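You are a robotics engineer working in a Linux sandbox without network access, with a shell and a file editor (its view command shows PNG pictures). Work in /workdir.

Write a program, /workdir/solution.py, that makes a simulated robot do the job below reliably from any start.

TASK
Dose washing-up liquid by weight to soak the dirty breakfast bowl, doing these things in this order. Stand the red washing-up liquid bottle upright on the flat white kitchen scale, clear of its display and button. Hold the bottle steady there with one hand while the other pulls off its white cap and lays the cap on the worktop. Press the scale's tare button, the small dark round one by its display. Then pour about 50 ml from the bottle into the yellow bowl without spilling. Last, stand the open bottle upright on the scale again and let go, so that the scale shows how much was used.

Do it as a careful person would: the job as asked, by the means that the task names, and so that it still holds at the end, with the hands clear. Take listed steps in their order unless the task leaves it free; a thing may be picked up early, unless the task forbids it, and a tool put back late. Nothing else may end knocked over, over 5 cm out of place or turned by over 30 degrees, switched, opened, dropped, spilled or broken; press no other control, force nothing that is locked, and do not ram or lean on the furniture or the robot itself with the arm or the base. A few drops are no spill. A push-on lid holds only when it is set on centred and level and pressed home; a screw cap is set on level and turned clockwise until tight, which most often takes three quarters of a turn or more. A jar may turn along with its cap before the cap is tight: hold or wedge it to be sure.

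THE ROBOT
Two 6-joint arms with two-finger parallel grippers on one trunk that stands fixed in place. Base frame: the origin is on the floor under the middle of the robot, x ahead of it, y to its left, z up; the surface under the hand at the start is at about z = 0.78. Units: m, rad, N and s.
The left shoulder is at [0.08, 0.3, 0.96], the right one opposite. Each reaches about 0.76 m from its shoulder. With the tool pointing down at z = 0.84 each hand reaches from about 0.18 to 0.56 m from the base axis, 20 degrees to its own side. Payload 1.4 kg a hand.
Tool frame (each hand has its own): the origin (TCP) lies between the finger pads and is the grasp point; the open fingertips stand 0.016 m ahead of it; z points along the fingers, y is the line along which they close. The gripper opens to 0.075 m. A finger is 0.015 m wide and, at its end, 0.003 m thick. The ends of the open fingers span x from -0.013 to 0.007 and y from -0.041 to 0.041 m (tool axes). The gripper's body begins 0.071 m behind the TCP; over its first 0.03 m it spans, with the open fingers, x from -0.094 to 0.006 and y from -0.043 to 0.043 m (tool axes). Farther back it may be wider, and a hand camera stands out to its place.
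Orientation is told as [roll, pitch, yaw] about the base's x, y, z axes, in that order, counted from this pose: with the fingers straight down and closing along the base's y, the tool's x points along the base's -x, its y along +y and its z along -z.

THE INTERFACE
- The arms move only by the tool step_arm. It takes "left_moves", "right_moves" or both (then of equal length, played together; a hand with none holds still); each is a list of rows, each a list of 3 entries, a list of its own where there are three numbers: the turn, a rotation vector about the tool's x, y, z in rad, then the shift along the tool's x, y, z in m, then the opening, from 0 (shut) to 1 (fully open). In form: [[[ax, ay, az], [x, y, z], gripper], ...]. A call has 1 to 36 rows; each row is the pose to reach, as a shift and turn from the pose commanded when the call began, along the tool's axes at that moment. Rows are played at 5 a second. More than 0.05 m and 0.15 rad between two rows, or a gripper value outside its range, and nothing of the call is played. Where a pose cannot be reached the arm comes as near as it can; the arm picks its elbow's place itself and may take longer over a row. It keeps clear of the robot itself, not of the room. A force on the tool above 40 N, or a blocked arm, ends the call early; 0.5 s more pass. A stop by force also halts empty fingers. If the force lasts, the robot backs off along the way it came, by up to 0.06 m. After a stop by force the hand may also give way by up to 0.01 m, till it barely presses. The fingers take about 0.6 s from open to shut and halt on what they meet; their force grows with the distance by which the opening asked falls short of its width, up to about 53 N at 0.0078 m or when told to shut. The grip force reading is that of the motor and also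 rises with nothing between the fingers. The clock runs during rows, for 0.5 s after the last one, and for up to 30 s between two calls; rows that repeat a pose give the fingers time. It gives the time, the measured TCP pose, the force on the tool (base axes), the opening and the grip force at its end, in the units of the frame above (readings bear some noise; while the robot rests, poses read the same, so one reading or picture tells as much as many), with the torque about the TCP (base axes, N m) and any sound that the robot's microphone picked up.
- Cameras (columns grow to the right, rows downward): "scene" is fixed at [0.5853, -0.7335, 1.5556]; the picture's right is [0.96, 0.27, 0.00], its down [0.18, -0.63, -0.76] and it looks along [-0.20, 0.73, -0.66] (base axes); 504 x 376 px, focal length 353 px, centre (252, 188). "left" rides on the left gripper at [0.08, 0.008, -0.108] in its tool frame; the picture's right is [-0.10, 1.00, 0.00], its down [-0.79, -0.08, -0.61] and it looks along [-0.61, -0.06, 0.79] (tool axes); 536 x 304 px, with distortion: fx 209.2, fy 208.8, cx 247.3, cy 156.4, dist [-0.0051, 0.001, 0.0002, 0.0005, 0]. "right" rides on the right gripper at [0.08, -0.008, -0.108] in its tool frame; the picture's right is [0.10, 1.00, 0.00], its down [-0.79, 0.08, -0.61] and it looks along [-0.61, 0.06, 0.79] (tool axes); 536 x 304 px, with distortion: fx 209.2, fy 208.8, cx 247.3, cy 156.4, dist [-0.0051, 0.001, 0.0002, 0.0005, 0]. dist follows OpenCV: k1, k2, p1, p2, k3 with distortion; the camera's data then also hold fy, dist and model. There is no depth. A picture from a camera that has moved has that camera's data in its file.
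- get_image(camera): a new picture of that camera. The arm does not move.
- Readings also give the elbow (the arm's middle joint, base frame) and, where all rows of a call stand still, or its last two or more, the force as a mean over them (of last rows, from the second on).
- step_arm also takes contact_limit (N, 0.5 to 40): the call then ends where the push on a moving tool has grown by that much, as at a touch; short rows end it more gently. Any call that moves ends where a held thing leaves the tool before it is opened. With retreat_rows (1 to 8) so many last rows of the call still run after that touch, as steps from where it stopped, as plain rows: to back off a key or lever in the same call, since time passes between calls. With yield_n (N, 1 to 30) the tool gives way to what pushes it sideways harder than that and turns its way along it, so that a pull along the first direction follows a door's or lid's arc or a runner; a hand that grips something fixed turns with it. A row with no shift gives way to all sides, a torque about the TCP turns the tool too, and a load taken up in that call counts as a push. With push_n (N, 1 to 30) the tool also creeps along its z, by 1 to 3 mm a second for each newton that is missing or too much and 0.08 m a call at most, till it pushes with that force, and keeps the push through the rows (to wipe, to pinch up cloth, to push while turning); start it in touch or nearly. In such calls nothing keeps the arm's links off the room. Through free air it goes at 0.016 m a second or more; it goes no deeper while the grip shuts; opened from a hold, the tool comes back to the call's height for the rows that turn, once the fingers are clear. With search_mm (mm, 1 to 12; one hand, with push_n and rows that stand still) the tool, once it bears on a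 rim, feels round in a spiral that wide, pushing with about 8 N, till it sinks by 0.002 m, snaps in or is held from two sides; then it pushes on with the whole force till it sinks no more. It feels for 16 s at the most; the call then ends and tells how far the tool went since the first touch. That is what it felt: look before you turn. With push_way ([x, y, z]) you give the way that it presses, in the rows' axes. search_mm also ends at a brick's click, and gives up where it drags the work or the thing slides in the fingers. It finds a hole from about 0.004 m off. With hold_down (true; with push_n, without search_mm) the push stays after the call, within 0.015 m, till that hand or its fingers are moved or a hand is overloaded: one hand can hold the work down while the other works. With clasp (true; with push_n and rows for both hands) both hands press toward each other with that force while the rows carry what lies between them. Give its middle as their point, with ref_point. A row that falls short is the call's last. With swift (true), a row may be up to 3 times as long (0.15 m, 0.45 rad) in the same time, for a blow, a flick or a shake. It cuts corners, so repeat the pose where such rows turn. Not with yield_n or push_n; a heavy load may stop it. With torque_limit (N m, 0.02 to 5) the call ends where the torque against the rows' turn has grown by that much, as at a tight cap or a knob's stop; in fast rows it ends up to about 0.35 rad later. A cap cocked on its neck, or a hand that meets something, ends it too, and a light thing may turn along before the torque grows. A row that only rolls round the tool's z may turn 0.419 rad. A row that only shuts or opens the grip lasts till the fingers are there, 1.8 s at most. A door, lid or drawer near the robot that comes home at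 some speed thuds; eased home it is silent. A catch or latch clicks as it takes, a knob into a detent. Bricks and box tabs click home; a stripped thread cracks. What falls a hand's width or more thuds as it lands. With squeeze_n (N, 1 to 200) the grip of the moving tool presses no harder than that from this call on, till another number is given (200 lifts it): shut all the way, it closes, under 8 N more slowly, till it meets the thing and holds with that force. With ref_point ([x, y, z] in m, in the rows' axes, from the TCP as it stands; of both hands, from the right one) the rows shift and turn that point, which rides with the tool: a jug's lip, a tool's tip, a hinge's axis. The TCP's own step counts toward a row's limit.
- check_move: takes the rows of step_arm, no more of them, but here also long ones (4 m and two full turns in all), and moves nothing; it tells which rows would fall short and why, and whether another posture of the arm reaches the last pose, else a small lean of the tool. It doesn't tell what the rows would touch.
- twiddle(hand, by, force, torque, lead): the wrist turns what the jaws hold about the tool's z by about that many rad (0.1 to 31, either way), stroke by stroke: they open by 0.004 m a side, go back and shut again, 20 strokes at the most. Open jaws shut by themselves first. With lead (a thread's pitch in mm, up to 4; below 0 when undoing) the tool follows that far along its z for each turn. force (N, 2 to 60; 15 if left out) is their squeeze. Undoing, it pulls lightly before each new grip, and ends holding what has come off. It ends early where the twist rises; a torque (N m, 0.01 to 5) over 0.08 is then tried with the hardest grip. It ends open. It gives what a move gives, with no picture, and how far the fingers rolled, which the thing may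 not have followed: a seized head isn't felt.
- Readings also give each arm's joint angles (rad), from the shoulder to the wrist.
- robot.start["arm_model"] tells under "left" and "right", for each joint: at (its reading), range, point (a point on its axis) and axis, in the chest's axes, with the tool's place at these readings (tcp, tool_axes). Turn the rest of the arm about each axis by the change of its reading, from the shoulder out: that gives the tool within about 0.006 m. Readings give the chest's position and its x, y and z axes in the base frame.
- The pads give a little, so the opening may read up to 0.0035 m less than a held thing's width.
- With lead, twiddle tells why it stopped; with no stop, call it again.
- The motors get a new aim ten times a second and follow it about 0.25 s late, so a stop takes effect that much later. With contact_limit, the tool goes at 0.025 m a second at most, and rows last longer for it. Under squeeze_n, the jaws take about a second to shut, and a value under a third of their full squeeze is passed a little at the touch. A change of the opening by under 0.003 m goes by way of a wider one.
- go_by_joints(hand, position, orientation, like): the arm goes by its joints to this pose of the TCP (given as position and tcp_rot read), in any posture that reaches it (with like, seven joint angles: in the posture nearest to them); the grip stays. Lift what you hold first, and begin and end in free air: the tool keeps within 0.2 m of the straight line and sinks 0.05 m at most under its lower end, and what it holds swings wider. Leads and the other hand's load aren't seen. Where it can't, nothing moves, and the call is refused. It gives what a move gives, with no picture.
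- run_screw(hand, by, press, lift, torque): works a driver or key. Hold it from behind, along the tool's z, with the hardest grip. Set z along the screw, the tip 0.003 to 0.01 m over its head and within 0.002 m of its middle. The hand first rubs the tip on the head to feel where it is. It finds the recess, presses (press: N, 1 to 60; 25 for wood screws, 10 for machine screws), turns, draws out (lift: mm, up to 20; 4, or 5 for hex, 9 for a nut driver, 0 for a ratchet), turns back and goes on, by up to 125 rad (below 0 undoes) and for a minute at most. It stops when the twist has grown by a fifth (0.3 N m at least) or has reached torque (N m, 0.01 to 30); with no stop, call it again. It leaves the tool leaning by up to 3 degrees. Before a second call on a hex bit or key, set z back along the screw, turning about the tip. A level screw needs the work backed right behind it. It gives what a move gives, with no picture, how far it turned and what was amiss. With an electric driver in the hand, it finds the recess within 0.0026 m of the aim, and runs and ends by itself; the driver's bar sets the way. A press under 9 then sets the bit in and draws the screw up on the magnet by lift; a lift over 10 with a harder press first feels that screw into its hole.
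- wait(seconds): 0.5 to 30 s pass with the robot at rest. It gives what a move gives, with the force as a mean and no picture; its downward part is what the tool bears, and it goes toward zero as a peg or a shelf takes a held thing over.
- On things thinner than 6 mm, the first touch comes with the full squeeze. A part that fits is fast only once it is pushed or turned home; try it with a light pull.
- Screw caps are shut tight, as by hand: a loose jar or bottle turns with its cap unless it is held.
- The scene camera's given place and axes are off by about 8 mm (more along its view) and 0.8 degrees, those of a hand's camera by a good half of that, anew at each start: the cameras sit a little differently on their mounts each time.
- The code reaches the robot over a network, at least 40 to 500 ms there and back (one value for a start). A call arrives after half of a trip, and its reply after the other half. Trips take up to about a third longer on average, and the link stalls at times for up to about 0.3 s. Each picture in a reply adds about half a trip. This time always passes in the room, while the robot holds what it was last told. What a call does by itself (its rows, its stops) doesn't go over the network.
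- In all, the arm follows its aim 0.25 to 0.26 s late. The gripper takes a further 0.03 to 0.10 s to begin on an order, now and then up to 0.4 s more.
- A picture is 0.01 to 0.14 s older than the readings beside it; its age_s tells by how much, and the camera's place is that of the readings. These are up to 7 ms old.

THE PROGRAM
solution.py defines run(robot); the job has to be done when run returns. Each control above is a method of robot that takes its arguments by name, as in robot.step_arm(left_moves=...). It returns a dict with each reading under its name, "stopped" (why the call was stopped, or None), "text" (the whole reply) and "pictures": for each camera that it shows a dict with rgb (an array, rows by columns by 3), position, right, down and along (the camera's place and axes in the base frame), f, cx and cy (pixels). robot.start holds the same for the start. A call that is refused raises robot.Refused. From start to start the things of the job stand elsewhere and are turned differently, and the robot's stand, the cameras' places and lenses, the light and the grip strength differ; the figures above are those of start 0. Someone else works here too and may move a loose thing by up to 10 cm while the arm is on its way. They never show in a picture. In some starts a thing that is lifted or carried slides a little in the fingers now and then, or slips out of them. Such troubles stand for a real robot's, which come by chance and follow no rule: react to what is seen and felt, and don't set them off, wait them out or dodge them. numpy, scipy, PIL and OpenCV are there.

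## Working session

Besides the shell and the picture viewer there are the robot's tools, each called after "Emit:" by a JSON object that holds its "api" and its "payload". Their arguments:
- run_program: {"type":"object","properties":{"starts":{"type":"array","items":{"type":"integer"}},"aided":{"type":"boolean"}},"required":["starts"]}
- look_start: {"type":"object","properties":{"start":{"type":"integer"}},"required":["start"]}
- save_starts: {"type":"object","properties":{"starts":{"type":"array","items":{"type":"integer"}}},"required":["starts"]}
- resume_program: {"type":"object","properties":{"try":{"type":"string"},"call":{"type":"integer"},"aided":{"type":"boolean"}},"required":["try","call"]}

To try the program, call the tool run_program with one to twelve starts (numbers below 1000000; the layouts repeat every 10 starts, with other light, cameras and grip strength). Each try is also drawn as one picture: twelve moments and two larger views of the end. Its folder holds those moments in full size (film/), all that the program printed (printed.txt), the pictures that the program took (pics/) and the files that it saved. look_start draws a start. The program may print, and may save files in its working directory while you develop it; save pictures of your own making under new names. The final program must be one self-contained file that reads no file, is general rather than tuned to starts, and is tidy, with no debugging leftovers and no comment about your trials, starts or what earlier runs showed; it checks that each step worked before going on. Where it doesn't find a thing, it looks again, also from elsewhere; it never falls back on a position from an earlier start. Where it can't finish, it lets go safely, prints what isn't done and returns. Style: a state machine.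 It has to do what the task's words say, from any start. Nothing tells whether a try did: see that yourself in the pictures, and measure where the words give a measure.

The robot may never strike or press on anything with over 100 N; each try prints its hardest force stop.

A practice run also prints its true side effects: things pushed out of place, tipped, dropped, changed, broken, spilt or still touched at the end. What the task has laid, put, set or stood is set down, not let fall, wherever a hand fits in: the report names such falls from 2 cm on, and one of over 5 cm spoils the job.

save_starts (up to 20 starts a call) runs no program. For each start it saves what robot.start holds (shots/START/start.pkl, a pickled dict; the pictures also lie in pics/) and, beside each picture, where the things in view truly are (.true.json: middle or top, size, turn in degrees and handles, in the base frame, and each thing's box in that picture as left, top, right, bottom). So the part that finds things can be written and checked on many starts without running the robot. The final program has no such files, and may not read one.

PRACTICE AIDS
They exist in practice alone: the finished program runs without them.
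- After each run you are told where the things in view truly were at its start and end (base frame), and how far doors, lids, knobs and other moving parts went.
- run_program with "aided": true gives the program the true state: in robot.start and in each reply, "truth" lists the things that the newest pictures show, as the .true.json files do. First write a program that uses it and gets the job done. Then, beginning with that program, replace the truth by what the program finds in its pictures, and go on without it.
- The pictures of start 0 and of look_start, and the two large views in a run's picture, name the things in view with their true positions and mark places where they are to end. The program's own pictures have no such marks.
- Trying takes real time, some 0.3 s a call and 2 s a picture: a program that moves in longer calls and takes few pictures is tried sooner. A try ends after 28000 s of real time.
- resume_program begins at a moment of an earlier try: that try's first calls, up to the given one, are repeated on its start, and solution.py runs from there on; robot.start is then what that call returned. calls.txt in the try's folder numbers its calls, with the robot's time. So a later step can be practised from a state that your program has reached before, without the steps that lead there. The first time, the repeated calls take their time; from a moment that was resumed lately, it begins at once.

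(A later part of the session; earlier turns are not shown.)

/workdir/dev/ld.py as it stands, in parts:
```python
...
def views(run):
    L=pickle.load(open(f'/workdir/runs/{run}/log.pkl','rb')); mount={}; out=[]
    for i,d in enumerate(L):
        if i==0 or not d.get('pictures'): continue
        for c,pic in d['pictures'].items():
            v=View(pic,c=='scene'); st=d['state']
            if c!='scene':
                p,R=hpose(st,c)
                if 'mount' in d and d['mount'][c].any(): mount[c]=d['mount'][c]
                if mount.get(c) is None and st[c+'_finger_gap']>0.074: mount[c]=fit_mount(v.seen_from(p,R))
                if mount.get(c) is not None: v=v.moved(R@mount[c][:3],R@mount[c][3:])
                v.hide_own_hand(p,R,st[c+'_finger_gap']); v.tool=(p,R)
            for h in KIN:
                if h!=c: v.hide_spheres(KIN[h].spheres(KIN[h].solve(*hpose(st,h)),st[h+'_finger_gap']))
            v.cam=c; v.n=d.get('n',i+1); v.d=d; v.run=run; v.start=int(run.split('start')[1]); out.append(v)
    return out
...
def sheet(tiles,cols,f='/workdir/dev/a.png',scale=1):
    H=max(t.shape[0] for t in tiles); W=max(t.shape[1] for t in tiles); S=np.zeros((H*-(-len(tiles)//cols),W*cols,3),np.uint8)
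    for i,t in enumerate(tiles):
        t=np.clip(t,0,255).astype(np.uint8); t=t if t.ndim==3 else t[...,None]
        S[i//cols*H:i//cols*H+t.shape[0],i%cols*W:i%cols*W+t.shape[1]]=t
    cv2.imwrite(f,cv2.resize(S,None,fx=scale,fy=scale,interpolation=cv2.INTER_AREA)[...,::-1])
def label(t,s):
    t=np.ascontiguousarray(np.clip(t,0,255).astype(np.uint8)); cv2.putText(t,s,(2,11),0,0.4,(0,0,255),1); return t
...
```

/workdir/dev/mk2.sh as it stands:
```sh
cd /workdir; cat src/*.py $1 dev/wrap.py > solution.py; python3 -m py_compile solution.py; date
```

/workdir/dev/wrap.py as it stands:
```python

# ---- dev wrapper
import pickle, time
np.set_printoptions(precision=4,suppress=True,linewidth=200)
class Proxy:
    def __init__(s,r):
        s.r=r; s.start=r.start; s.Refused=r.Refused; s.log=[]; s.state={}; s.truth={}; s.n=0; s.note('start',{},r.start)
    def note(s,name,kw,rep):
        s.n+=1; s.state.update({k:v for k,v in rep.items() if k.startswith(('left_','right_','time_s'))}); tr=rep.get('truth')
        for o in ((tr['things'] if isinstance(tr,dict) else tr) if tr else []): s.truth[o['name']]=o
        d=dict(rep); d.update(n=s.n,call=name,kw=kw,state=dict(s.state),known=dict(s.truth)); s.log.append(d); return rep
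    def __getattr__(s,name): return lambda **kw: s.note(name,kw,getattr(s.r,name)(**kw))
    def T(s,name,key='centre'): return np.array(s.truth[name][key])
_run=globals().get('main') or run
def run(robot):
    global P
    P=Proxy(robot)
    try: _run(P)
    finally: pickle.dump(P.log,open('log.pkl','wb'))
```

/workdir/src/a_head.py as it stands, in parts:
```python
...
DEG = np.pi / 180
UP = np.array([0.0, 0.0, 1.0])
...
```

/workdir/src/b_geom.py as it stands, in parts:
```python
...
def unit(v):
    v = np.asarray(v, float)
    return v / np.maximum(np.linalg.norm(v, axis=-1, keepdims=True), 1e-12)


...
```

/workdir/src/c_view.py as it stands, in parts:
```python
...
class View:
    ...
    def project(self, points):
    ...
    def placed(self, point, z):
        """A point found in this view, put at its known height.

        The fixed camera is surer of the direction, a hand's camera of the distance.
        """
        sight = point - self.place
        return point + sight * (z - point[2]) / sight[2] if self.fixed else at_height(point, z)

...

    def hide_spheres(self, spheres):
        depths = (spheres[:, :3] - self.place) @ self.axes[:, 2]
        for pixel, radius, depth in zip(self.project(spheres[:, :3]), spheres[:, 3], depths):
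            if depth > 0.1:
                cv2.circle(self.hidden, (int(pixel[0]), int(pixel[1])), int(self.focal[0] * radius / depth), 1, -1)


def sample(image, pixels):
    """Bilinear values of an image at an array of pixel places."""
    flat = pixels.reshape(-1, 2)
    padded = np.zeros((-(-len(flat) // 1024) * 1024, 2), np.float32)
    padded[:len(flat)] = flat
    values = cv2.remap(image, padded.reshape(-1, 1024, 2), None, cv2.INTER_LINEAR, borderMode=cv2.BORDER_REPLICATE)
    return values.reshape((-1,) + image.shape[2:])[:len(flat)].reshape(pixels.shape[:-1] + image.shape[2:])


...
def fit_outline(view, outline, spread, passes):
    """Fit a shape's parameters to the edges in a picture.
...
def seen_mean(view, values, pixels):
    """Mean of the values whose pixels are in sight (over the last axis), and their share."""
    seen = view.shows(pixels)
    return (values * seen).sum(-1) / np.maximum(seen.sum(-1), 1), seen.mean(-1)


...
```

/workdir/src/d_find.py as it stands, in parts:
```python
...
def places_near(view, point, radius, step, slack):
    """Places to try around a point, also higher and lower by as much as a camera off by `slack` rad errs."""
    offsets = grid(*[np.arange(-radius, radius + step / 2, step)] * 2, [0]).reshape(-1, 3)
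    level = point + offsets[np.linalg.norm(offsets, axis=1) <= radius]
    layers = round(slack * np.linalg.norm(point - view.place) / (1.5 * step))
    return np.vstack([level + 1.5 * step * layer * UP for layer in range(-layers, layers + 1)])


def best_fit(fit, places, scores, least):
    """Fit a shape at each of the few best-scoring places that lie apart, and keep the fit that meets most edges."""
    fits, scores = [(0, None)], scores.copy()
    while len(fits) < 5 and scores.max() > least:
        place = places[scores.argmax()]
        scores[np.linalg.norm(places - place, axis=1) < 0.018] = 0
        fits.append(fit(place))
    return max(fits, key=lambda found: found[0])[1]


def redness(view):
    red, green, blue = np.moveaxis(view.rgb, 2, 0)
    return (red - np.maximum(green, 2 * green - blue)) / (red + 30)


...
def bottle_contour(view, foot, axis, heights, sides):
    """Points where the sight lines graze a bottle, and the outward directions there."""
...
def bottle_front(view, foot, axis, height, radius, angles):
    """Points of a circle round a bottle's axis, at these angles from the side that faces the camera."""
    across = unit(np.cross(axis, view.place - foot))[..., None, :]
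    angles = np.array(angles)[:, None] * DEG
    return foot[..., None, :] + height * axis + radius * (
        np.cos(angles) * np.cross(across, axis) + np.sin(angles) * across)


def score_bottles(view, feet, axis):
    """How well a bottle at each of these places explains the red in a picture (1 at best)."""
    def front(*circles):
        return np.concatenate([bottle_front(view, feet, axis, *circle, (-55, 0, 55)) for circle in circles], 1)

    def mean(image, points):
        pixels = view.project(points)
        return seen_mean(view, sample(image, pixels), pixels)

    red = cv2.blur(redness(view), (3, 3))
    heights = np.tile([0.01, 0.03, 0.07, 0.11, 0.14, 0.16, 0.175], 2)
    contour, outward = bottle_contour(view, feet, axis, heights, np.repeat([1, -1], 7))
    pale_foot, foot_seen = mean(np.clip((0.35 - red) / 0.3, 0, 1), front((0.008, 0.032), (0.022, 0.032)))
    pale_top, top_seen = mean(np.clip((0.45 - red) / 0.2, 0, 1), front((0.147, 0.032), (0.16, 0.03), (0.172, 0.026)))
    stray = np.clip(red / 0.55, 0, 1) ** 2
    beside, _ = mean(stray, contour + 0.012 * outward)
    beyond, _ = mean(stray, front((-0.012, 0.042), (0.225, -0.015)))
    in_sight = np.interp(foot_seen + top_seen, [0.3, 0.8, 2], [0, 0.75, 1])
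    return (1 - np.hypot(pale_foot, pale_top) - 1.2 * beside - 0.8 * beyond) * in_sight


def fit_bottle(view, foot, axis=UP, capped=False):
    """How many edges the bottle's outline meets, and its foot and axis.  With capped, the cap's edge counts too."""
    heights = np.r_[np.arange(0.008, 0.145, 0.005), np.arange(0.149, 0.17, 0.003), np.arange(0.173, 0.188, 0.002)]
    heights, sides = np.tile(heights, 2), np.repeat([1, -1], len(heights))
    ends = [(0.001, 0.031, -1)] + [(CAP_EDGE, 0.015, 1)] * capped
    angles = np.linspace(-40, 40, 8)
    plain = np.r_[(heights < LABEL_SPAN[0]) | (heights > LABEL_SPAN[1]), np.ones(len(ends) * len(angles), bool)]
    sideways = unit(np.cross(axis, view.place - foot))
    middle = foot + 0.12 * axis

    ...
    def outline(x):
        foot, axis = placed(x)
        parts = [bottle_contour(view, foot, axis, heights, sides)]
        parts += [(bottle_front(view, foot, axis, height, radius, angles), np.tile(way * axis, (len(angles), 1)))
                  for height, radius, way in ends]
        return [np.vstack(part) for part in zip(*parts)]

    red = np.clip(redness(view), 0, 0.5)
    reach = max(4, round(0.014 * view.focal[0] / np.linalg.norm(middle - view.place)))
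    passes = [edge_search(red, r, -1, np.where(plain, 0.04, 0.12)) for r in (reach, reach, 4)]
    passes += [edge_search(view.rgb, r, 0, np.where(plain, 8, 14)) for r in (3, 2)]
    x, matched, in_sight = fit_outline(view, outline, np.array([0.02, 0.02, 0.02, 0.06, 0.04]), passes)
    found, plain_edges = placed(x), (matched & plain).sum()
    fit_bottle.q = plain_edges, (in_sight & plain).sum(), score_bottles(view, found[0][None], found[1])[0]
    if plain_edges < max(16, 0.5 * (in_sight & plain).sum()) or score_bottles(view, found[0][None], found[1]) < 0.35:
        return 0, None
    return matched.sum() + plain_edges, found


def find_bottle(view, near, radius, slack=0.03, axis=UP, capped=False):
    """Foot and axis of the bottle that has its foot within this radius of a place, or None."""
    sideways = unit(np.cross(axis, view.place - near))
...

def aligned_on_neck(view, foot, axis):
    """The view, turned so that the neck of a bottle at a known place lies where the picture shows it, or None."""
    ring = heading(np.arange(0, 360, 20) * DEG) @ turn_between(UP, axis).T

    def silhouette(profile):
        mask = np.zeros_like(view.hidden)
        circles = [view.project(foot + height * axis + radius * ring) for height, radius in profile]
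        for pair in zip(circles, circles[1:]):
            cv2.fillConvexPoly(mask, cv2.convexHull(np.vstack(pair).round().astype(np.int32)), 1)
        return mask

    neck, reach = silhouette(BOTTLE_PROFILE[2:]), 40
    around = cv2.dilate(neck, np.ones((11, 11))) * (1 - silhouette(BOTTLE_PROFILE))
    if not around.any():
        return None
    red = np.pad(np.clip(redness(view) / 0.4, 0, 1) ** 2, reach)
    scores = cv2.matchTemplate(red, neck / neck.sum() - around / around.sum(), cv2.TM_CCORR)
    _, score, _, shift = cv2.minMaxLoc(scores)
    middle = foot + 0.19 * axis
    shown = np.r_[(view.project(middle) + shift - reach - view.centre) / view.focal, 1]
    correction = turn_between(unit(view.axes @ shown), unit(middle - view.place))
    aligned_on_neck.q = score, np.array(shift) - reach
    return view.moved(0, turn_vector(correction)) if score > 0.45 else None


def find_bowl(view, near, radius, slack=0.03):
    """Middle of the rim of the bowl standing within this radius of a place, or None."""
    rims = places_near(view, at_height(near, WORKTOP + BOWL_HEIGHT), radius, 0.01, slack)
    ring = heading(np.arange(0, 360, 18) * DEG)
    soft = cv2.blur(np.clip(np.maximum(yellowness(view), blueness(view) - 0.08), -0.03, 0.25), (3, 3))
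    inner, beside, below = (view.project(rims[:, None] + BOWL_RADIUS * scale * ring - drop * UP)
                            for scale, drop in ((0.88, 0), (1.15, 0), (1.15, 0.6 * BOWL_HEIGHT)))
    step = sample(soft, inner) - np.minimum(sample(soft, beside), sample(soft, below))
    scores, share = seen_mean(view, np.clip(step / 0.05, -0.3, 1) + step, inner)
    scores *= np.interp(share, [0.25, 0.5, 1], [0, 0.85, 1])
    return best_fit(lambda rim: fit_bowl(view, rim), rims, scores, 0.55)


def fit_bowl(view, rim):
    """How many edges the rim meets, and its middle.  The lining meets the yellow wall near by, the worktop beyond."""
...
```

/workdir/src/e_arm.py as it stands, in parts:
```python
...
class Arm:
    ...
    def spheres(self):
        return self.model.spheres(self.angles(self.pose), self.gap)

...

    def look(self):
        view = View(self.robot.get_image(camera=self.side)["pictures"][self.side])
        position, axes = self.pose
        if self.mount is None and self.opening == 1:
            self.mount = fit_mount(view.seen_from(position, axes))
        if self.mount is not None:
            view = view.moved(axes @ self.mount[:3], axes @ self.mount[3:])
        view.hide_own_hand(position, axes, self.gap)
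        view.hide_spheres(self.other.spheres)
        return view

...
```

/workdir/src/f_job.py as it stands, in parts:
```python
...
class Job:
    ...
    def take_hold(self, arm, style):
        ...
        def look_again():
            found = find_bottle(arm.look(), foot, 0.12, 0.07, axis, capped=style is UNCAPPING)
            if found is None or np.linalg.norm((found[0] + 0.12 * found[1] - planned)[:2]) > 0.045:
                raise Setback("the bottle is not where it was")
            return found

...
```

Emit:
{"api": "run_program", "payload": {"starts": [0,1,2,3,5,6], "aided": true}}

```text
start 0: the program ran to its end; ended at 293 s after 184 calls; force stops 0; side effects: none; picture: runs/011_start0/film.png
truly, at the start (base frame, m): washing-up liquid bottle middle [0.498, 0.271, 0.885], turned -137.0 degrees; kitchen scale pan top [0.64, -0.022, 0.798], turned 0.0 degrees; kitchen scale tare button middle [0.695, -0.126, 0.799], slid to -0.0 (shut 0.0, open 0.002); breakfast bowl middle [0.514, -0.326, 0.814], turned -119.0 degrees; washing-up liquid cap middle [0.498, 0.271, 0.985], turned -137.0 degrees; apple middle [0.68, -0.32, 0.813], turned -90.0 degrees; kitchen scale middle [0.64, -0.04, 0.789], turned 0.0 degrees; top pan unit pan drawer middle [0.679, -0.47, 0.668], slid to 0.0 (shut 0.0, open 0.595); lid middle [0.695, -0.56, 0.839], turned -90.0 degrees; food box middle [0.695, -0.56, 0.81], turned -90.0 degrees; tea bag middle [0.72, 0.295, 0.791]; saucer middle [0.72, 0.295, 0.79], turned -90.0 degrees; plastic cup middle [0.69, 0.48, 0.83], turned -90.0 degrees; rice cooker heat dial middle [0.783, -0.5, 0.832], turned to 210.0 degrees (shut 210.0, open 0.0); teaspoon middle [0.7, 0.405, 0.787], turned 6.0 degrees
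truly, at the end (base frame, m): washing-up liquid bottle middle [0.65, -0.013, 0.903], turned -152.0 degrees; kitchen scale pan top [0.64, -0.022, 0.798], turned 0.0 degrees; kitchen scale tare button middle [0.695, -0.126, 0.799], slid to -0.0 (shut 0.0, open 0.002); breakfast bowl middle [0.514, -0.326, 0.814], turned -119.0 degrees; washing-up liquid cap middle [0.483, -0.061, 0.789], turned 173.0 degrees
truly, parts that move: kitchen scale tare button slides from 0 (shut) to 2 (open) mm: -0 at the start, -0 to -0 on the way, -0 at the end; top pan unit pan drawer slides from 0 (shut) to 595 (open) mm: 0 at the start, 0 to 0 on the way, 0 at the end; rice cooker heat dial turns from 210 (shut) to 0 (open) degrees: 210 at the start, 210 to 210 on the way, 210 at the end; syrup pump slides from 0 (shut) to 14 (open) mm: -0 at the start, -0 to -0 on the way, -0 at the end; top cutlery unit drawer slides from 0 (shut) to 595 (open) mm: 0 at the start, 0 to 0 on the way, 0 at the end; dial turns from 0 (shut) to 355 (open) degrees: 0 at the start, 0 to 0 on the way, 0 at the end
Setback in fetch: the bottle is not where it was
Setback in uncap: the bottle is not where it was
Setback in uncap: the bottle is not where it was
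Setback in tare: the scale's display and button are not where they were
Setback in tare: the scale's display and button are not where they were
Setback in tare: the scale's display and button are not where they were
Setback in tare: the scale's display and button are not where they were
Setback in tare: the scale's display and button are not where they were
Setback in tare: the scale's display and button are not where they were
Not done: tare the scale; pour 50 ml; weigh the open bottle, with the hands clear.

start 1: the program ran to its end; ended at 258 s after 144 calls; force stops 0; side effects: none; picture: runs/011_start1/film.png
truly, at the start (base frame, m): washing-up liquid bottle middle [0.398, 0.266, 0.885], turned 131.0 degrees; kitchen scale pan top [0.54, -0.022, 0.798], turned 0.0 degrees; breakfast bowl middle [0.335, -0.252, 0.814], turned -2.0 degrees; washing-up liquid cap middle [0.398, 0.266, 0.985], turned 131.0 degrees; tea bag middle [0.62, 0.295, 0.791]; saucer middle [0.62, 0.295, 0.79], turned -90.0 degrees; teaspoon middle [0.6, 0.405, 0.787], turned 6.0 degrees; apple middle [0.58, -0.32, 0.813], turned -90.0 degrees; plastic cup middle [0.59, 0.48, 0.83], turned -90.0 degrees; chocolate syrup bottle middle [0.715, 0.47, 0.86], turned 0.0 degrees; kitchen scale middle [0.54, -0.04, 0.789], turned 0.0 degrees; teapot middle [0.805, 0.31, 0.839], turned -65.0 degrees; teapot lid middle [0.807, 0.307, 0.909], turned -65.0 degrees; lid middle [0.595, -0.56, 0.839], turned -90.0 degrees; food box middle [0.595, -0.56, 0.81], turned -90.0 degrees; measuring jug middle [0.78, 0.1, 0.852], turned -60.0 degrees
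truly, at the end (base frame, m): washing-up liquid bottle middle [0.531, -0.045, 0.903], turned 129.0 degrees; kitchen scale pan top [0.54, -0.022, 0.798], turned 0.0 degrees; kitchen scale tare button middle [0.595, -0.126, 0.799], slid to -0.0 (shut 0.0, open 0.002); breakfast bowl middle [0.335, -0.252, 0.814], turned -2.0 degrees; washing-up liquid cap middle [0.531, -0.045, 1.003], turned 129.0 degrees; apple middle [0.58, -0.32, 0.813], turned -90.0 degrees
truly, parts that move: rice cooker heat dial turns from 210 (shut) to 0 (open) degrees: 210 at the start, 210 to 210 on the way, 210 at the end; dial turns from 0 (shut) to 355 (open) degrees: 0 at the start, 0 to 0 on the way, 0 at the end; kitchen scale tare button slides from 0 (shut) to 2 (open) mm: -0 at the start, -0 to -0 on the way, -0 at the end; syrup pump slides from 0 (shut) to 14 (open) mm: -0 at the start, -0 to -0 on the way, -0 at the end
Setback in fetch: the bottle is not where it was
Setback in fetch: the bottle is not where it was
Setback in fetch: the bottle is not where it was
Setback in fetch: the bottle is not where it was
Setback in fetch: the bottle is not where it was
Setback in fetch: the bottle is not where it was
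Setback in fetch: the bottle is not where it was
Setback in fetch: the bottle is not where it was
Setback in fetch: the bottle is not where it was
Not done: stand the bottle on the scale; pull off the cap; lay the cap on the worktop; tare the scale; pour 50 ml; weigh the open bottle, with the hands clear.

start 2: the program ran to its end; ended at 278 s after 215 calls; force stops 0; side effects: none; picture: runs/011_start2/film.png
truly, at the start (base frame, m): washing-up liquid bottle middle [0.436, 0.319, 0.885], turned 62.0 degrees; kitchen scale pan top [0.59, 0.028, 0.798], turned 0.0 degrees; kitchen scale tare button middle [0.645, -0.076, 0.799], slid to -0.0 (shut 0.0, open 0.002); breakfast bowl middle [0.487, -0.276, 0.814], turned 77.0 degrees; apple middle [0.63, -0.27, 0.813], turned -90.0 degrees; washing-up liquid cap middle [0.436, 0.319, 0.985], turned 62.0 degrees; lid middle [0.645, -0.51, 0.839], turned -90.0 degrees; food box middle [0.645, -0.51, 0.81], turned -90.0 degrees; plastic cup middle [0.64, 0.53, 0.83], turned -90.0 degrees; kitchen scale middle [0.59, 0.01, 0.789], turned 0.0 degrees; mug middle [0.65, 0.69, 0.827], turned -100.0 degrees; top cutlery unit drawer middle [0.629, 0.583, 0.668], slid to 0.0 (shut 0.0, open 0.595); teaspoon middle [0.65, 0.455, 0.787], turned 6.0 degrees; yellow bear plate middle [0.359, 0.999, 0.987], turned 0.0 degrees
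truly, at the end (base frame, m): washing-up liquid bottle middle [0.597, 0.016, 0.903], turned 61.0 degrees; kitchen scale pan top [0.59, 0.028, 0.798], turned 0.0 degrees; kitchen scale tare button middle [0.645, -0.076, 0.799], slid to -0.0 (shut 0.0, open 0.002); breakfast bowl middle [0.487, -0.276, 0.814], turned 77.0 degrees; washing-up liquid cap middle [0.597, 0.016, 1.003], turned 61.0 degrees
truly, parts that move: kitchen scale tare button slides from 0 (shut) to 2 (open) mm: -0 at the start, -0 to -0 on the way, -0 at the end; top cutlery unit drawer slides from 0 (shut) to 595 (open) mm: 0 at the start, 0 to 0 on the way, 0 at the end; top pan unit pan drawer slides from 0 (shut) to 595 (open) mm: 0 at the start, 0 to 0 on the way, 0 at the end; syrup pump slides from 0 (shut) to 14 (open) mm: -0 at the start, -0 to -0 on the way, -0 at the end; dial turns from 0 (shut) to 355 (open) degrees: 0 at the start, 0 to 0 on the way, 0 at the end
Setback in fetch: the bottle is not where it was
Setback in fetch: the bottle is not where it was
Setback in uncap: the bottle is not where it was
Setback in uncap: the bottle is not where it was
Setback in steady: the pictures do not agree on where the bottle is
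Setback in uncap: the bottle is not where it was
Setback in uncap: the bottle is not where it was
Setback in uncap: the bottle is not where it was
Setback in uncap: the bottle is not where it was
Not done: pull off the cap; lay the cap on the worktop; tare the scale; pour 50 ml; weigh the open bottle, with the hands clear.

start 3: the program ran to its end; ended at 329 s after 207 calls; force stops 0; side effects: none; picture: runs/011_start3/film.png
truly, at the start (base frame, m): washing-up liquid bottle middle [0.45, 0.284, 0.885], turned -15.0 degrees; kitchen scale pan top [0.54, 0.028, 0.798], turned 0.0 degrees; kitchen scale tare button middle [0.595, -0.076, 0.799], slid to -0.0 (shut 0.0, open 0.002); breakfast bowl middle [0.424, -0.259, 0.814], turned -176.0 degrees; washing-up liquid cap middle [0.45, 0.284, 0.985], turned -15.0 degrees; apple middle [0.58, -0.27, 0.813], turned -90.0 degrees; lid middle [0.595, -0.51, 0.839], turned -90.0 degrees; food box middle [0.595, -0.51, 0.81], turned -90.0 degrees; rice cooker heat dial middle [0.683, -0.45, 0.832], turned to 210.0 degrees (shut 210.0, open 0.0); tea bag middle [0.62, 0.345, 0.791]; saucer middle [0.62, 0.345, 0.79], turned -90.0 degrees; kitchen scale middle [0.54, 0.01, 0.789], turned 0.0 degrees; teaspoon middle [0.6, 0.455, 0.787], turned 6.0 degrees; plastic cup middle [0.59, 0.53, 0.83], turned -90.0 degrees; rice cooker middle [0.813, -0.45, 0.875], turned -90.0 degrees
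truly, at the end (base frame, m): washing-up liquid bottle middle [0.56, 0.043, 0.903], turned -31.0 degrees; kitchen scale pan top [0.54, 0.028, 0.798], turned 0.0 degrees; breakfast bowl middle [0.424, -0.259, 0.814], turned -176.0 degrees; washing-up liquid cap middle [0.56, 0.043, 1.003], turned -31.0 degrees; apple middle [0.58, -0.27, 0.813], turned -90.0 degrees
truly, parts that move: kitchen scale tare button slides from 0 (shut) to 2 (open) mm: -0 at the start, -0 to -0 on the way, -0 at the end; rice cooker heat dial turns from 210 (shut) to 0 (open) degrees: 210 at the start, 210 to 210 on the way, 210 at the end; syrup pump slides from 0 (shut) to 14 (open) mm: -0 at the start, -0 to -0 on the way, -0 at the end; dial turns from 0 (shut) to 355 (open) degrees: 0 at the start, 0 to 0 on the way, 0 at the end
Setback in fetch: the bottle is not where it was
Setback in uncap: the bottle is not where it was
Setback in uncap: the bottle is not where it was
Setback in fetch: the bottle is not where it was
Setback in fetch: the bottle is not where it was
Setback in fetch: the bottle is not where it was
Setback in fetch: the bottle is not where it was
Setback in fetch: the bottle is not where it was
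Setback in uncap: the bottle is not where it was
Not done: stand the bottle on the scale; pull off the cap; lay the cap on the worktop; tare the scale; pour 50 ml; weigh the open bottle, with the hands clear.

start 5: the program ran to its end; ended at 384 s after 284 calls; force stops 0; side effects: none; picture: runs/011_start5/film.png
truly, at the start (base frame, m): washing-up liquid bottle middle [0.485, 0.211, 0.885], turned -136.0 degrees; kitchen scale pan top [0.64, -0.022, 0.798], turned 0.0 degrees; kitchen scale tare button middle [0.695, -0.126, 0.799], slid to -0.0 (shut 0.0, open 0.002); breakfast bowl middle [0.54, -0.287, 0.814], turned -84.0 degrees; washing-up liquid cap middle [0.485, 0.211, 0.985], turned -136.0 degrees; apple middle [0.68, -0.32, 0.813], turned -90.0 degrees; kitchen scale middle [0.64, -0.04, 0.789], turned 0.0 degrees; top pan unit pan drawer middle [0.679, -0.47, 0.668], slid to 0.0 (shut 0.0, open 0.595); lid middle [0.695, -0.56, 0.839], turned -90.0 degrees; food box middle [0.695, -0.56, 0.81], turned -90.0 degrees; tea bag middle [0.72, 0.295, 0.791]; saucer middle [0.72, 0.295, 0.79], turned -90.0 degrees; plastic cup middle [0.69, 0.48, 0.83], turned -90.0 degrees; teaspoon middle [0.7, 0.405, 0.787], turned 6.0 degrees; rice cooker heat dial middle [0.783, -0.5, 0.832], turned to 210.0 degrees (shut 210.0, open 0.0)
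truly, at the end (base frame, m): washing-up liquid bottle middle [0.642, -0.01, 0.903], turned -141.0 degrees; kitchen scale pan top [0.64, -0.022, 0.798], turned 0.0 degrees; kitchen scale tare button middle [0.695, -0.126, 0.799], slid to -0.0 (shut 0.0, open 0.002); breakfast bowl middle [0.54, -0.287, 0.814], turned -84.0 degrees; washing-up liquid cap middle [0.494, -0.035, 0.789], turned -167.0 degrees
truly, parts that move: kitchen scale tare button slides from 0 (shut) to 2 (open) mm: -0 at the start, -0 to 0.9 on the way, -0 at the end; top pan unit pan drawer slides from 0 (shut) to 595 (open) mm: 0 at the start, 0 to 0 on the way, 0 at the end; rice cooker heat dial turns from 210 (shut) to 0 (open) degrees: 210 at the start, 210 to 210 on the way, 210 at the end; top cutlery unit drawer slides from 0 (shut) to 595 (open) mm: 0 at the start, 0 to 0 on the way, 0 at the end; syrup pump slides from 0 (shut) to 14 (open) mm: -0 at the start, -0 to -0 on the way, -0 at the end; dial turns from 0 (shut) to 355 (open) degrees: 0 at the start, 0 to 0 on the way, 0 at the end
Setback in uncap: the bottle is not where it was
Setback in uncap: the pictures do not agree on where the bottle is
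Setback in uncap: the bottle is not where it was
Setback in uncap: stopped in row 1 (right hand): the arm was blocked; the commanded pose is now the measured one
Setback in lift: the bottle is not where it was
Setback in lift: the bottle is not where it was
Setback in lift: the bottle is not where it was
Setback in lift: the bottle is not where it was
Setback in lift: the bottle is not where it was
Not done: pour 50 ml; weigh the open bottle, with the hands clear.

start 6: the program ran to its end; ended at 251 s after 161 calls; force stops 0; side effects: none; picture: runs/011_start6/film.png
truly, at the start (base frame, m): washing-up liquid bottle middle [0.471, 0.287, 0.885], turned 136.0 degrees; kitchen scale pan top [0.54, 0.028, 0.798], turned 0.0 degrees; kitchen scale tare button middle [0.595, -0.076, 0.799], slid to -0.0 (shut 0.0, open 0.002); breakfast bowl middle [0.448, -0.214, 0.814], turned -6.0 degrees; washing-up liquid cap middle [0.471, 0.287, 0.985], turned 136.0 degrees; apple middle [0.58, -0.27, 0.813], turned -90.0 degrees; lid middle [0.595, -0.51, 0.839], turned -90.0 degrees; food box middle [0.595, -0.51, 0.81], turned -90.0 degrees; rice cooker heat dial middle [0.683, -0.45, 0.832], turned to 210.0 degrees (shut 210.0, open 0.0); tea bag middle [0.62, 0.345, 0.791]; saucer middle [0.62, 0.345, 0.79], turned -90.0 degrees; kitchen scale middle [0.54, 0.01, 0.789], turned 0.0 degrees; plastic cup middle [0.59, 0.53, 0.83], turned -90.0 degrees; rice cooker middle [0.813, -0.45, 0.875], turned -90.0 degrees
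truly, at the end (base frame, m): washing-up liquid bottle middle [0.544, 0.047, 0.903], turned 123.0 degrees; kitchen scale pan top [0.54, 0.028, 0.798], turned 0.0 degrees; kitchen scale tare button middle [0.595, -0.076, 0.799], slid to -0.0 (shut 0.0, open 0.002); breakfast bowl middle [0.448, -0.214, 0.814], turned -6.0 degrees; washing-up liquid cap middle [0.544, 0.047, 1.003], turned 123.0 degrees; apple middle [0.58, -0.27, 0.813], turned -90.0 degrees
truly, parts that move: kitchen scale tare button slides from 0 (shut) to 2 (open) mm: -0 at the start, -0 to -0 on the way, -0 at the end; rice cooker heat dial turns from 210 (shut) to 0 (open) degrees: 210 at the start, 210 to 210 on the way, 210 at the end; syrup pump slides from 0 (shut) to 14 (open) mm: -0 at the start, -0 to -0 on the way, -0 at the end; dial turns from 0 (shut) to 355 (open) degrees: 0 at the start, 0 to 0 on the way, 0 at the end
Setback in fetch: the bottle is not where it was
Setback in fetch: the bottle is not where it was
Setback in fetch: the bottle is not where it was
Setback in fetch: the bottle is not where it was
Setback in fetch: the bottle is not where it was
Setback in fetch: the bottle is not where it was
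Setback in fetch: the bottle is not where it was
Setback in fetch: the bottle is not where it was
Setback in fetch: the bottle is not where it was
Not done: stand the bottle on the scale; pull off the cap; lay the cap on the worktop; tare the scale; pour 50 ml; weigh the open bottle, with the hands clear.
```

```bash
cd /workdir
cat > dev/t22.py <<'E'
exec(open('/workdir/dev/ld.py').read())
import re
tiles=[]
for run in sorted(glob.glob('/workdir/runs/'+sys.argv[1]+'_*')):
    T=open(run+'/trace.txt').read().splitlines(); V={v.n-1:v for v in views(os.path.basename(run))}; seen=set()
    for i,l in enumerate(T):
        if '==' in l: st=l.split()[3]
        if 'SETBACK' in l:
            n=int(l.split()[0][1:])
            if n in V and (st,l[-20:]) not in seen:
                seen.add((st,l[-20:])); v=V[n]; tiles.append(label(v.rgb*(1-.3*v.hidden[...,None]),f'{v.start} #{n} {st}')); print(v.start,st,T[i-1],'|',[x for x in T[:i] if '| B' in x][-1].split('|')[1][:24])
sheet(tiles,4,scale=.85)
E
python3 dev/t22.py 011
```

```text
0 FETCH #16 t=22   find_bottle None q 25 54 0.4227 (0.9s) |  B 0.498 0.271 0.885 0d 
0 UNCAP #66 t=96   find_bottle 0.608 -0.067 0.914 lean -3.2 -4.4 q 27 30 0.0496 (0.7s) |  B 0.647 -0.016 0.903 0d
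0 TARE #151 t=226   find_scale None q 0.5800 (0.0s) |  B 0.650 -0.013 0.903 0d
1 FETCH #18 t=28   find_bottle None q 34 41 0.2929 (0.9s) |  B 0.398 0.266 0.885 0d 
2 FETCH #16 t=20   find_bottle 0.515 0.284 0.931 lean -2.3 0.1 q 28 54 0.5691 (0.6s) |  B 0.436 0.319 0.885 0d 
2 UNCAP #79 t=101   find_bottle 0.637 0.096 0.880 lean 0.4 2.4 q 17 21 0.0500 (0.3s) |  B 0.588 0.016 0.903 0d 
2 STEADY #121 t=154   find_bottle 0.595 0.013 0.906 lean -0.9 -0.6 q 8 22 0.7868 (0.3s) |  B 0.590 0.017 0.903 0d 
3 FETCH #39 t=61   find_bottle None q 33 41 0.3018 (0.8s) |  B 0.543 0.052 0.903 0d 
3 UNCAP #60 t=94   find_bottle 0.585 0.189 0.882 lean -0.8 -1.3 q 25 38 0.6817 (0.3s) |  B 0.546 0.053 0.903 0d 
5 UNCAP #55 t=70   find_bottle 0.613 -0.049 0.889 lean 1.1 -6.1 q 18 27 0.3603 (0.3s) |  B 0.641 -0.011 0.903 0d
5 UNCAP #91 t=115   find_bottle 0.665 0.027 0.894 lean 2.5 -1.9 q 23 30 0.3664 (0.4s) |  B 0.641 -0.011 0.903 0d
5 LIFT #237 t=306   find_bottle None q 38 45 0.1912 (0.8s) |  B 0.642 -0.010 0.903 0d
6 FETCH #41 t=62   find_bottle None q 35 39 0.2846 (0.8s) |  B 0.544 0.047 0.903 0d 
```

View /workdir/dev/a.png

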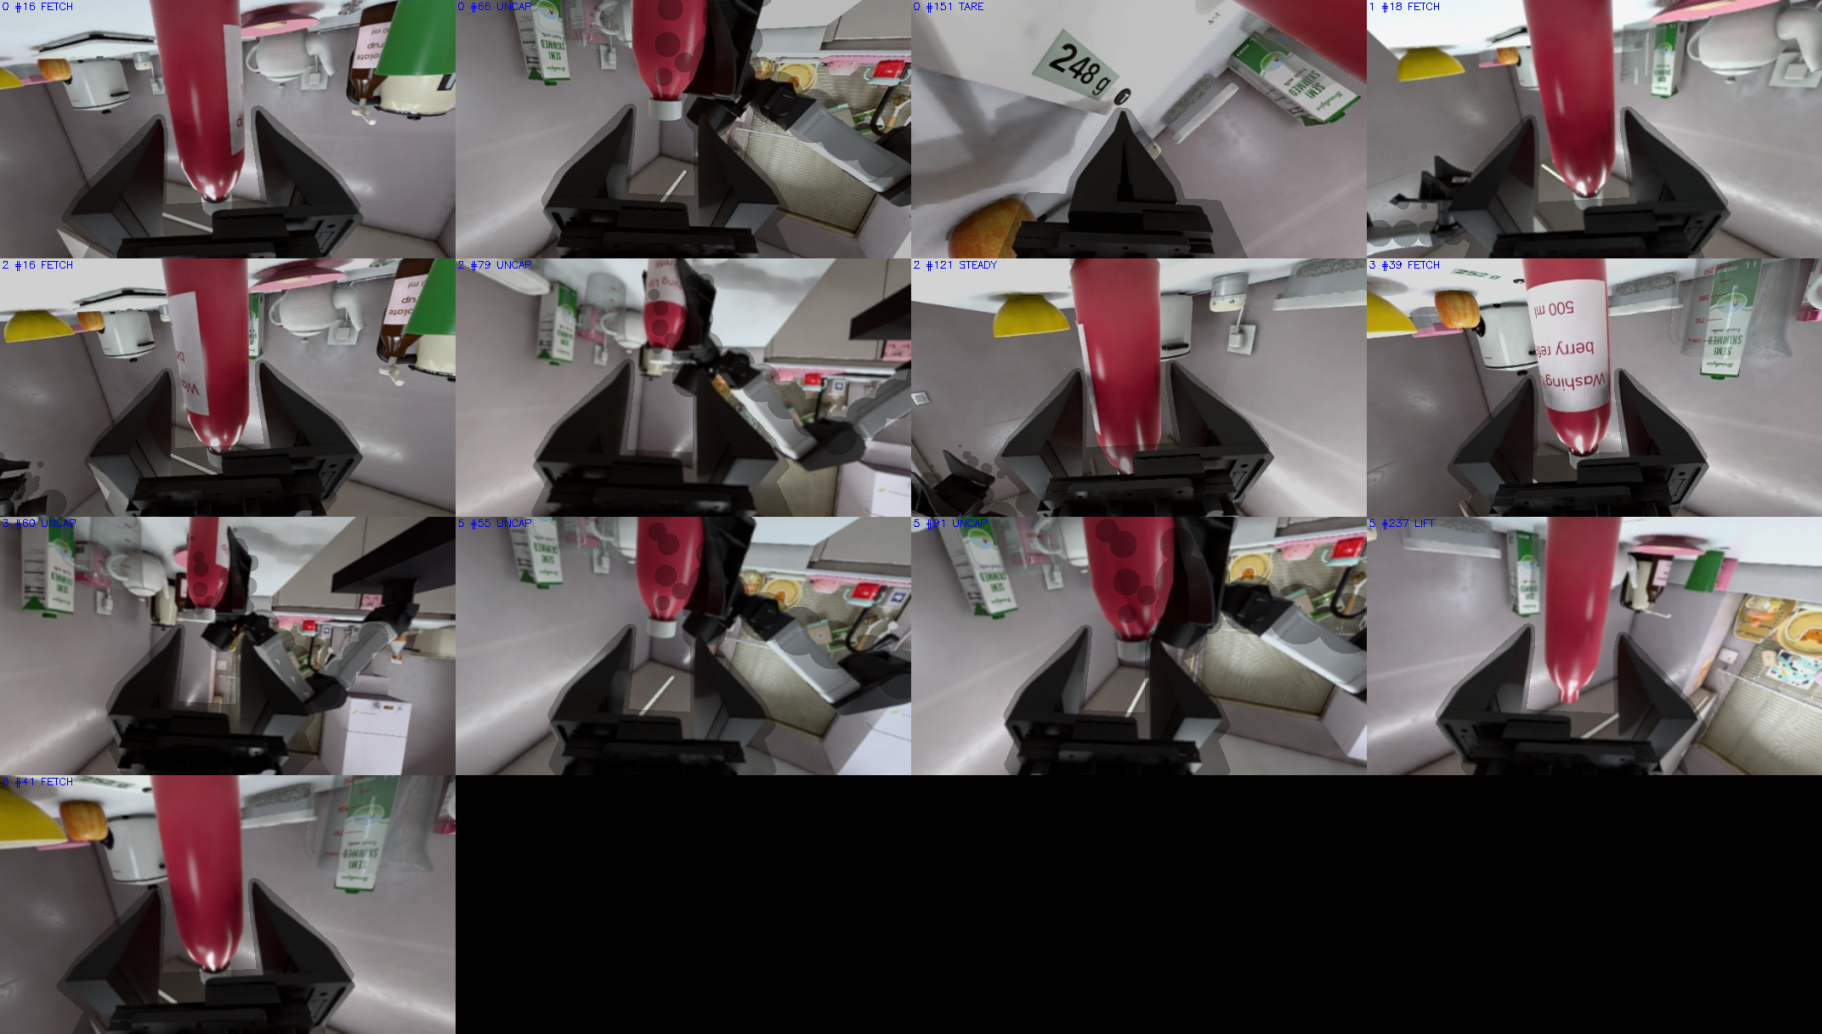

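```bash
cd /workdir && python3 - <<'E'
s=open('src/c_view.py').read()
a=s.index('    def hide_spheres'); b=s.index('def sample(')
s=s[:a]+'''    def hide_spheres(self, spheres, subject=None):
        """Mark what these spheres cover; with a subject, only those that lie in front of it."""
        depths = (spheres[:, :3] - self.place) @ self.axes[:, 2]
        limit = np.inf if subject is None else np.linalg.norm(subject - self.place)
        for sphere, pixel, depth in zip(spheres, self.project(spheres[:, :3]), depths):
            if depth > 0.1 and np.linalg.norm(sphere[:3] - self.place) < limit:
                cv2.circle(self.hidden, (int(pixel[0]), int(pixel[1])), int(self.focal[0] * sphere[3] / depth), 1, -1)


'''+s[b:]
open('src/c_view.py','w').write(s)
s=open('src/e_arm.py').read()
s=s.replace("    def look(self):","    def look(self, subject=None):").replace("view.hide_spheres(self.other.spheres)","view.hide_spheres(self.other.spheres, subject)")
open('src/e_arm.py','w').write(s)
s=open('src/f_job.py').read()
s=s.replace("find_bottle(arm.look(), foot,","find_bottle(arm.look(foot + 0.17 * UP), foot,")
open('src/f_job.py','w').write(s)

s=open('src/d_find.py').read()
a=s.index('def score_bottles'); b=s.index('def fit_bottle')
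s=s[:a]+'''def score_bottles(view, feet, axis, play):
    """How well a bottle at each of these places, give or take the play, explains the red in a picture (1 at best)."""
    def front(*circles):
        return np.concatenate([bottle_front(view, feet, axis, *circle, (-55, 0, 55)) for circle in circles], 1)

    def mean(image, points):
        pixels = view.project(points)
        return seen_mean(view, sample(image, pixels), pixels)

    highlights_filled = cv2.morphologyEx(redness(view), cv2.MORPH_CLOSE, np.ones((9, 9)))
    pale, stray = np.clip((0.4 - highlights_filled) / 0.25, 0, 1), np.clip(redness(view) / 0.5, 0, 1) ** 2
    pale_foot, foot_seen = mean(pale ** 2, front((0.008, 0.032), (0.022, 0.032)))
    pale_top, top_seen = mean(pale, front((0.143, 0.032), (0.153, 0.031), (0.163, 0.028)))
    heights = np.array([0.01, 0.025, 0.06, 0.1, 0.125, 0.145, 0.16, 0.175])
    sides = [bottle_contour(view, feet, axis, heights, np.full(len(heights), side)) for side in (1, -1)]
    beside = np.maximum(*[mean(stray, contour + play * outward)[0] for contour, outward in sides])
    beyond, _ = mean(stray, front((-play, 0.03 + play), (0.213 + play, -0.015)))
    in_sight = np.interp(foot_seen + top_seen, [0.2, 0.6, 2], [0, 0.85, 1])
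    return (1 - np.hypot(pale_foot, pale_top) - beside - 0.8 * beyond) * in_sight


'''+s[b:]
a=s.index('    found, plain_edges'); b=s.index('def aligned_on_neck')
s=s[:a]+'''    foot, axis = placed(x)
    outlined = (matched * (1 + plain)).sum() / ((in_sight * (1 + plain)).sum() + 10)
    filled = score_bottles(view, foot[None], axis, 4 * np.linalg.norm(middle - view.place) / view.focal[0])[0]
    fit_bottle.q = outlined, filled
    return outlined * filled, (foot, axis)


def find_bottle(view, near, radius, slack=0.03, axis=UP, capped=False):
    """Foot and axis of the bottle that has its foot within this radius of a place, or None."""
    sideways = unit(np.cross(axis, view.place - near))
    fits = [(0.3, None), fit_bottle(view, near, axis, capped)]
    for leaning in (unit(axis + lean * sideways) for lean in (0, slack, -slack)):
        if max(quality for quality, _ in fits) < 0.62:
            feet = places_near(view, near + 0.12 * (axis - leaning), radius, 0.01, slack)
            scores = score_bottles(view, feet, leaning, 0.012) - np.abs(feet[:, 2] - near[2])
            fits += [fit_bottle(view, foot, leaning, capped) for foot in best_places(feet, scores, 0.35)]
    return max(fits, key=lambda fit: fit[0])[1]


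'''+s[b:]
a=s.index('def best_fit'); b=s.index('def redness')
s=s[:a]+'''def best_places(places, scores, least):
    """The few best-scoring places that lie apart."""
    best, scores = [], scores.copy()
    while len(best) < 4 and scores.max() > least:
        best.append(places[scores.argmax()])
        scores[np.linalg.norm(places - best[-1], axis=1) < 0.018] = 0
    return best


'''+s[b:]
s=s.replace("    return best_fit(lambda rim: fit_bowl(view, rim), rims, scores, 0.55)\n","    fits = [fit_bowl(view, rim) for rim in best_places(rims, scores, 0.55)]\n    return max([(0, None), *fits], key=lambda fit: fit[0])[1]\n")
s=s.replace("How many edges the bottle's outline meets, and its foot and axis.  With capped, the cap's edge counts too.","How well the bottle's outline fits (0 to 1), and its foot and axis.  With capped, the cap's edge counts too.")
open('src/d_find.py','w').write(s)
s=open('dev/ld.py').read()
s=s.replace("st[h+'_finger_gap']))\n","st[h+'_finger_gap']),np.array(d['known']['washing-up liquid bottle']['centre'])+.065*UP if c!='scene' and d.get('known') and states.get(i)!='DOSE' else None)\n")
s=s.replace("mount={}; out=[]\n","mount={}; out=[]; states={}; notes={}\n    if os.path.exists(f'/workdir/runs/{run}/trace.txt'):\n        for l in open(f'/workdir/runs/{run}/trace.txt'):\n            if '==' in l: cur=l.split()[3]\n            else: states.setdefault(int(l.split()[0][1:]),cur); notes.setdefault(int(l.split()[0][1:]),[]).append(l.strip())\n")
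s=s.replace("v.cam=c;","v.cam=c; v.i=i; v.state=states.get(i); v.notes=notes.get(i,[]);")
open('dev/ld.py','w').write(s)
E
cat > dev/t23.py <<'E'
exec(open('/workdir/dev/ld.py').read())
rng=np.random.default_rng(0); tiles=[]; rows=[]; t0=time.time()
_fb=fit_bottle
def fit_bottle(*a):
    r=_fb(*a); ALL.append((r[0],r[1],fit_bottle.q,fit_outline.dbg)); return r
for run in sorted(glob.glob('/workdir/runs/'+sys.argv[1])):
    V=[v for v in views(os.path.basename(run)) if v.cam!='scene' and v.state in('FETCH','STEADY','UNCAP','LIFT')]; seen=[]
    for v in V:
        if any(np.linalg.norm(v.tool[0]-p)<.006 for p in seen): continue
        seen.append(v.tool[0]); B=np.array(v.d['known']['washing-up liquid bottle']['centre']); foot=B-.105*UP; back=np.linalg.norm((v.tool[0]-B)[:2]); h=.2 if v.state=='UNCAP' else .105
        ALL=[]; r=find_bottle(v,foot+rng.uniform(-1,1,3)*.005,.12,.07,UP,v.state=='UNCAP')
        err=lambda r: (r[0]+h*r[1]-foot-h*UP)
        best=max(ALL,key=lambda a:a[0]); e=np.linalg.norm(err(best[1])); tol=.009+.12*back
        wrong=max([a[0] for a in ALL if np.linalg.norm(err(a[1])-err(best[1]))>.012]+[0]); rows.append((best[0],wrong,e,back))
        if r is None or e>tol or best[0]<.45:
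            print(v.start,v.i,v.state,f'back {back:.3f} q {best[0]:.2f}',np.round(best[2],2),(err(best[1])*1e3).round(),(best[1][1][:2]/DEG).round(1),f'other {wrong:.2f}')
            img=label(v.rgb*(1-.3*v.hidden[...,None]),''); P,E,U,x=best[3]
            for a,u in zip(P,U): cv2.circle(img,(int(a[0]+.5),int(a[1]+.5)),1,(0,255,0) if u else (0,0,255),-1)
            tiles.append(label(img[:260,140:360],f'{v.start} {v.i}'))
rows=np.array(rows); print(len(rows),'best q pct',np.percentile(rows[:,0],[0,5,25,50,90]),'other',np.percentile(rows[:,1],[90,97,100]),'err',np.percentile(rows[:,2],[50,90,100]),time.time()-t0)
if tiles: sheet(tiles[:32],8)
E
python3 dev/t23.py '011_*'
```

```text
0 66 UNCAP back 0.053 q 0.51 [0.87 0.59] [-7.  1. 15.] [-7.5 -5.1] other 0.19
0 94 UNCAP back 0.069 q 0.49 [0.85 0.58] [-7.  1. 17.] [-7.6 -5.2] other 0.36
0 117 UNCAP back 0.093 q 0.44 [0.66 0.67] [ 0. 11. 17.] [-3.3  1.9] other 0.00
0 123 UNCAP back 0.044 q 0.49 [0.87 0.57] [-7.  1. 16.] [-8.2 -5.4] other 0.20
2 65 STEADY back 0.142 q 0.59 [0.73 0.8 ] [ 10. -24.   8.] [-4.8  3.3] other 0.00
2 72 STEADY back 0.030 q 0.20 [0.35 0.58] [ 2. 65. 14.] [2.2 1. ] other 0.11
2 180 STEADY back 0.058 q 0.26 [0.41 0.64] [-4. 73. 16.] [-1.1 -0.6] other 0.24
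3 34 FETCH back 0.093 q 0.70 [0.79 0.89] [-3. -4. 22.] [-0.4 -0.3] other 0.00
3 36 FETCH back 0.066 q 0.65 [0.73 0.88] [-4. -6. 24.] [-1.7  1.2] other 0.00
3 39 FETCH back 0.035 q 0.50 [0.71 0.71] [-7. -4. 18.] [-3.   2.3] other 0.40
3 92 FETCH back 0.091 q 0.70 [0.79 0.89] [-3. -4. 22.] [ 0.1 -0.7] other 0.00
3 94 FETCH back 0.064 q 0.70 [0.8  0.88] [-7. -3. 20.] [-2.6  1.6] other 0.33
3 152 FETCH back 0.025 q 0.53 [0.63 0.84] [-5. -3. 19.] [-1.4  1.7] other 0.23
3 155 FETCH back 0.038 q 0.51 [0.72 0.7 ] [-7. -2. 19.] [-2.3  1.5] other 0.26
5 91 UNCAP back 0.026 q 0.40 [0.76 0.53] [  6.   2. -10.] [ 2.1 -3.3] other 0.24
5 237 LIFT back 0.055 q 0.43 [0.85 0.5 ] [10.  6. -9.] [ 2.9 -1.1] other 0.26
6 41 FETCH back 0.042 q 0.58 [0.86 0.67] [-7. -1. 14.] [0.8 2. ] other 0.33
91 best q pct [0.2027 0.4506 0.5305 0.6565 0.7805] other [0.3289 0.4052 0.4808] err [0.0124 0.021  0.0746] 57.61628031730652
```

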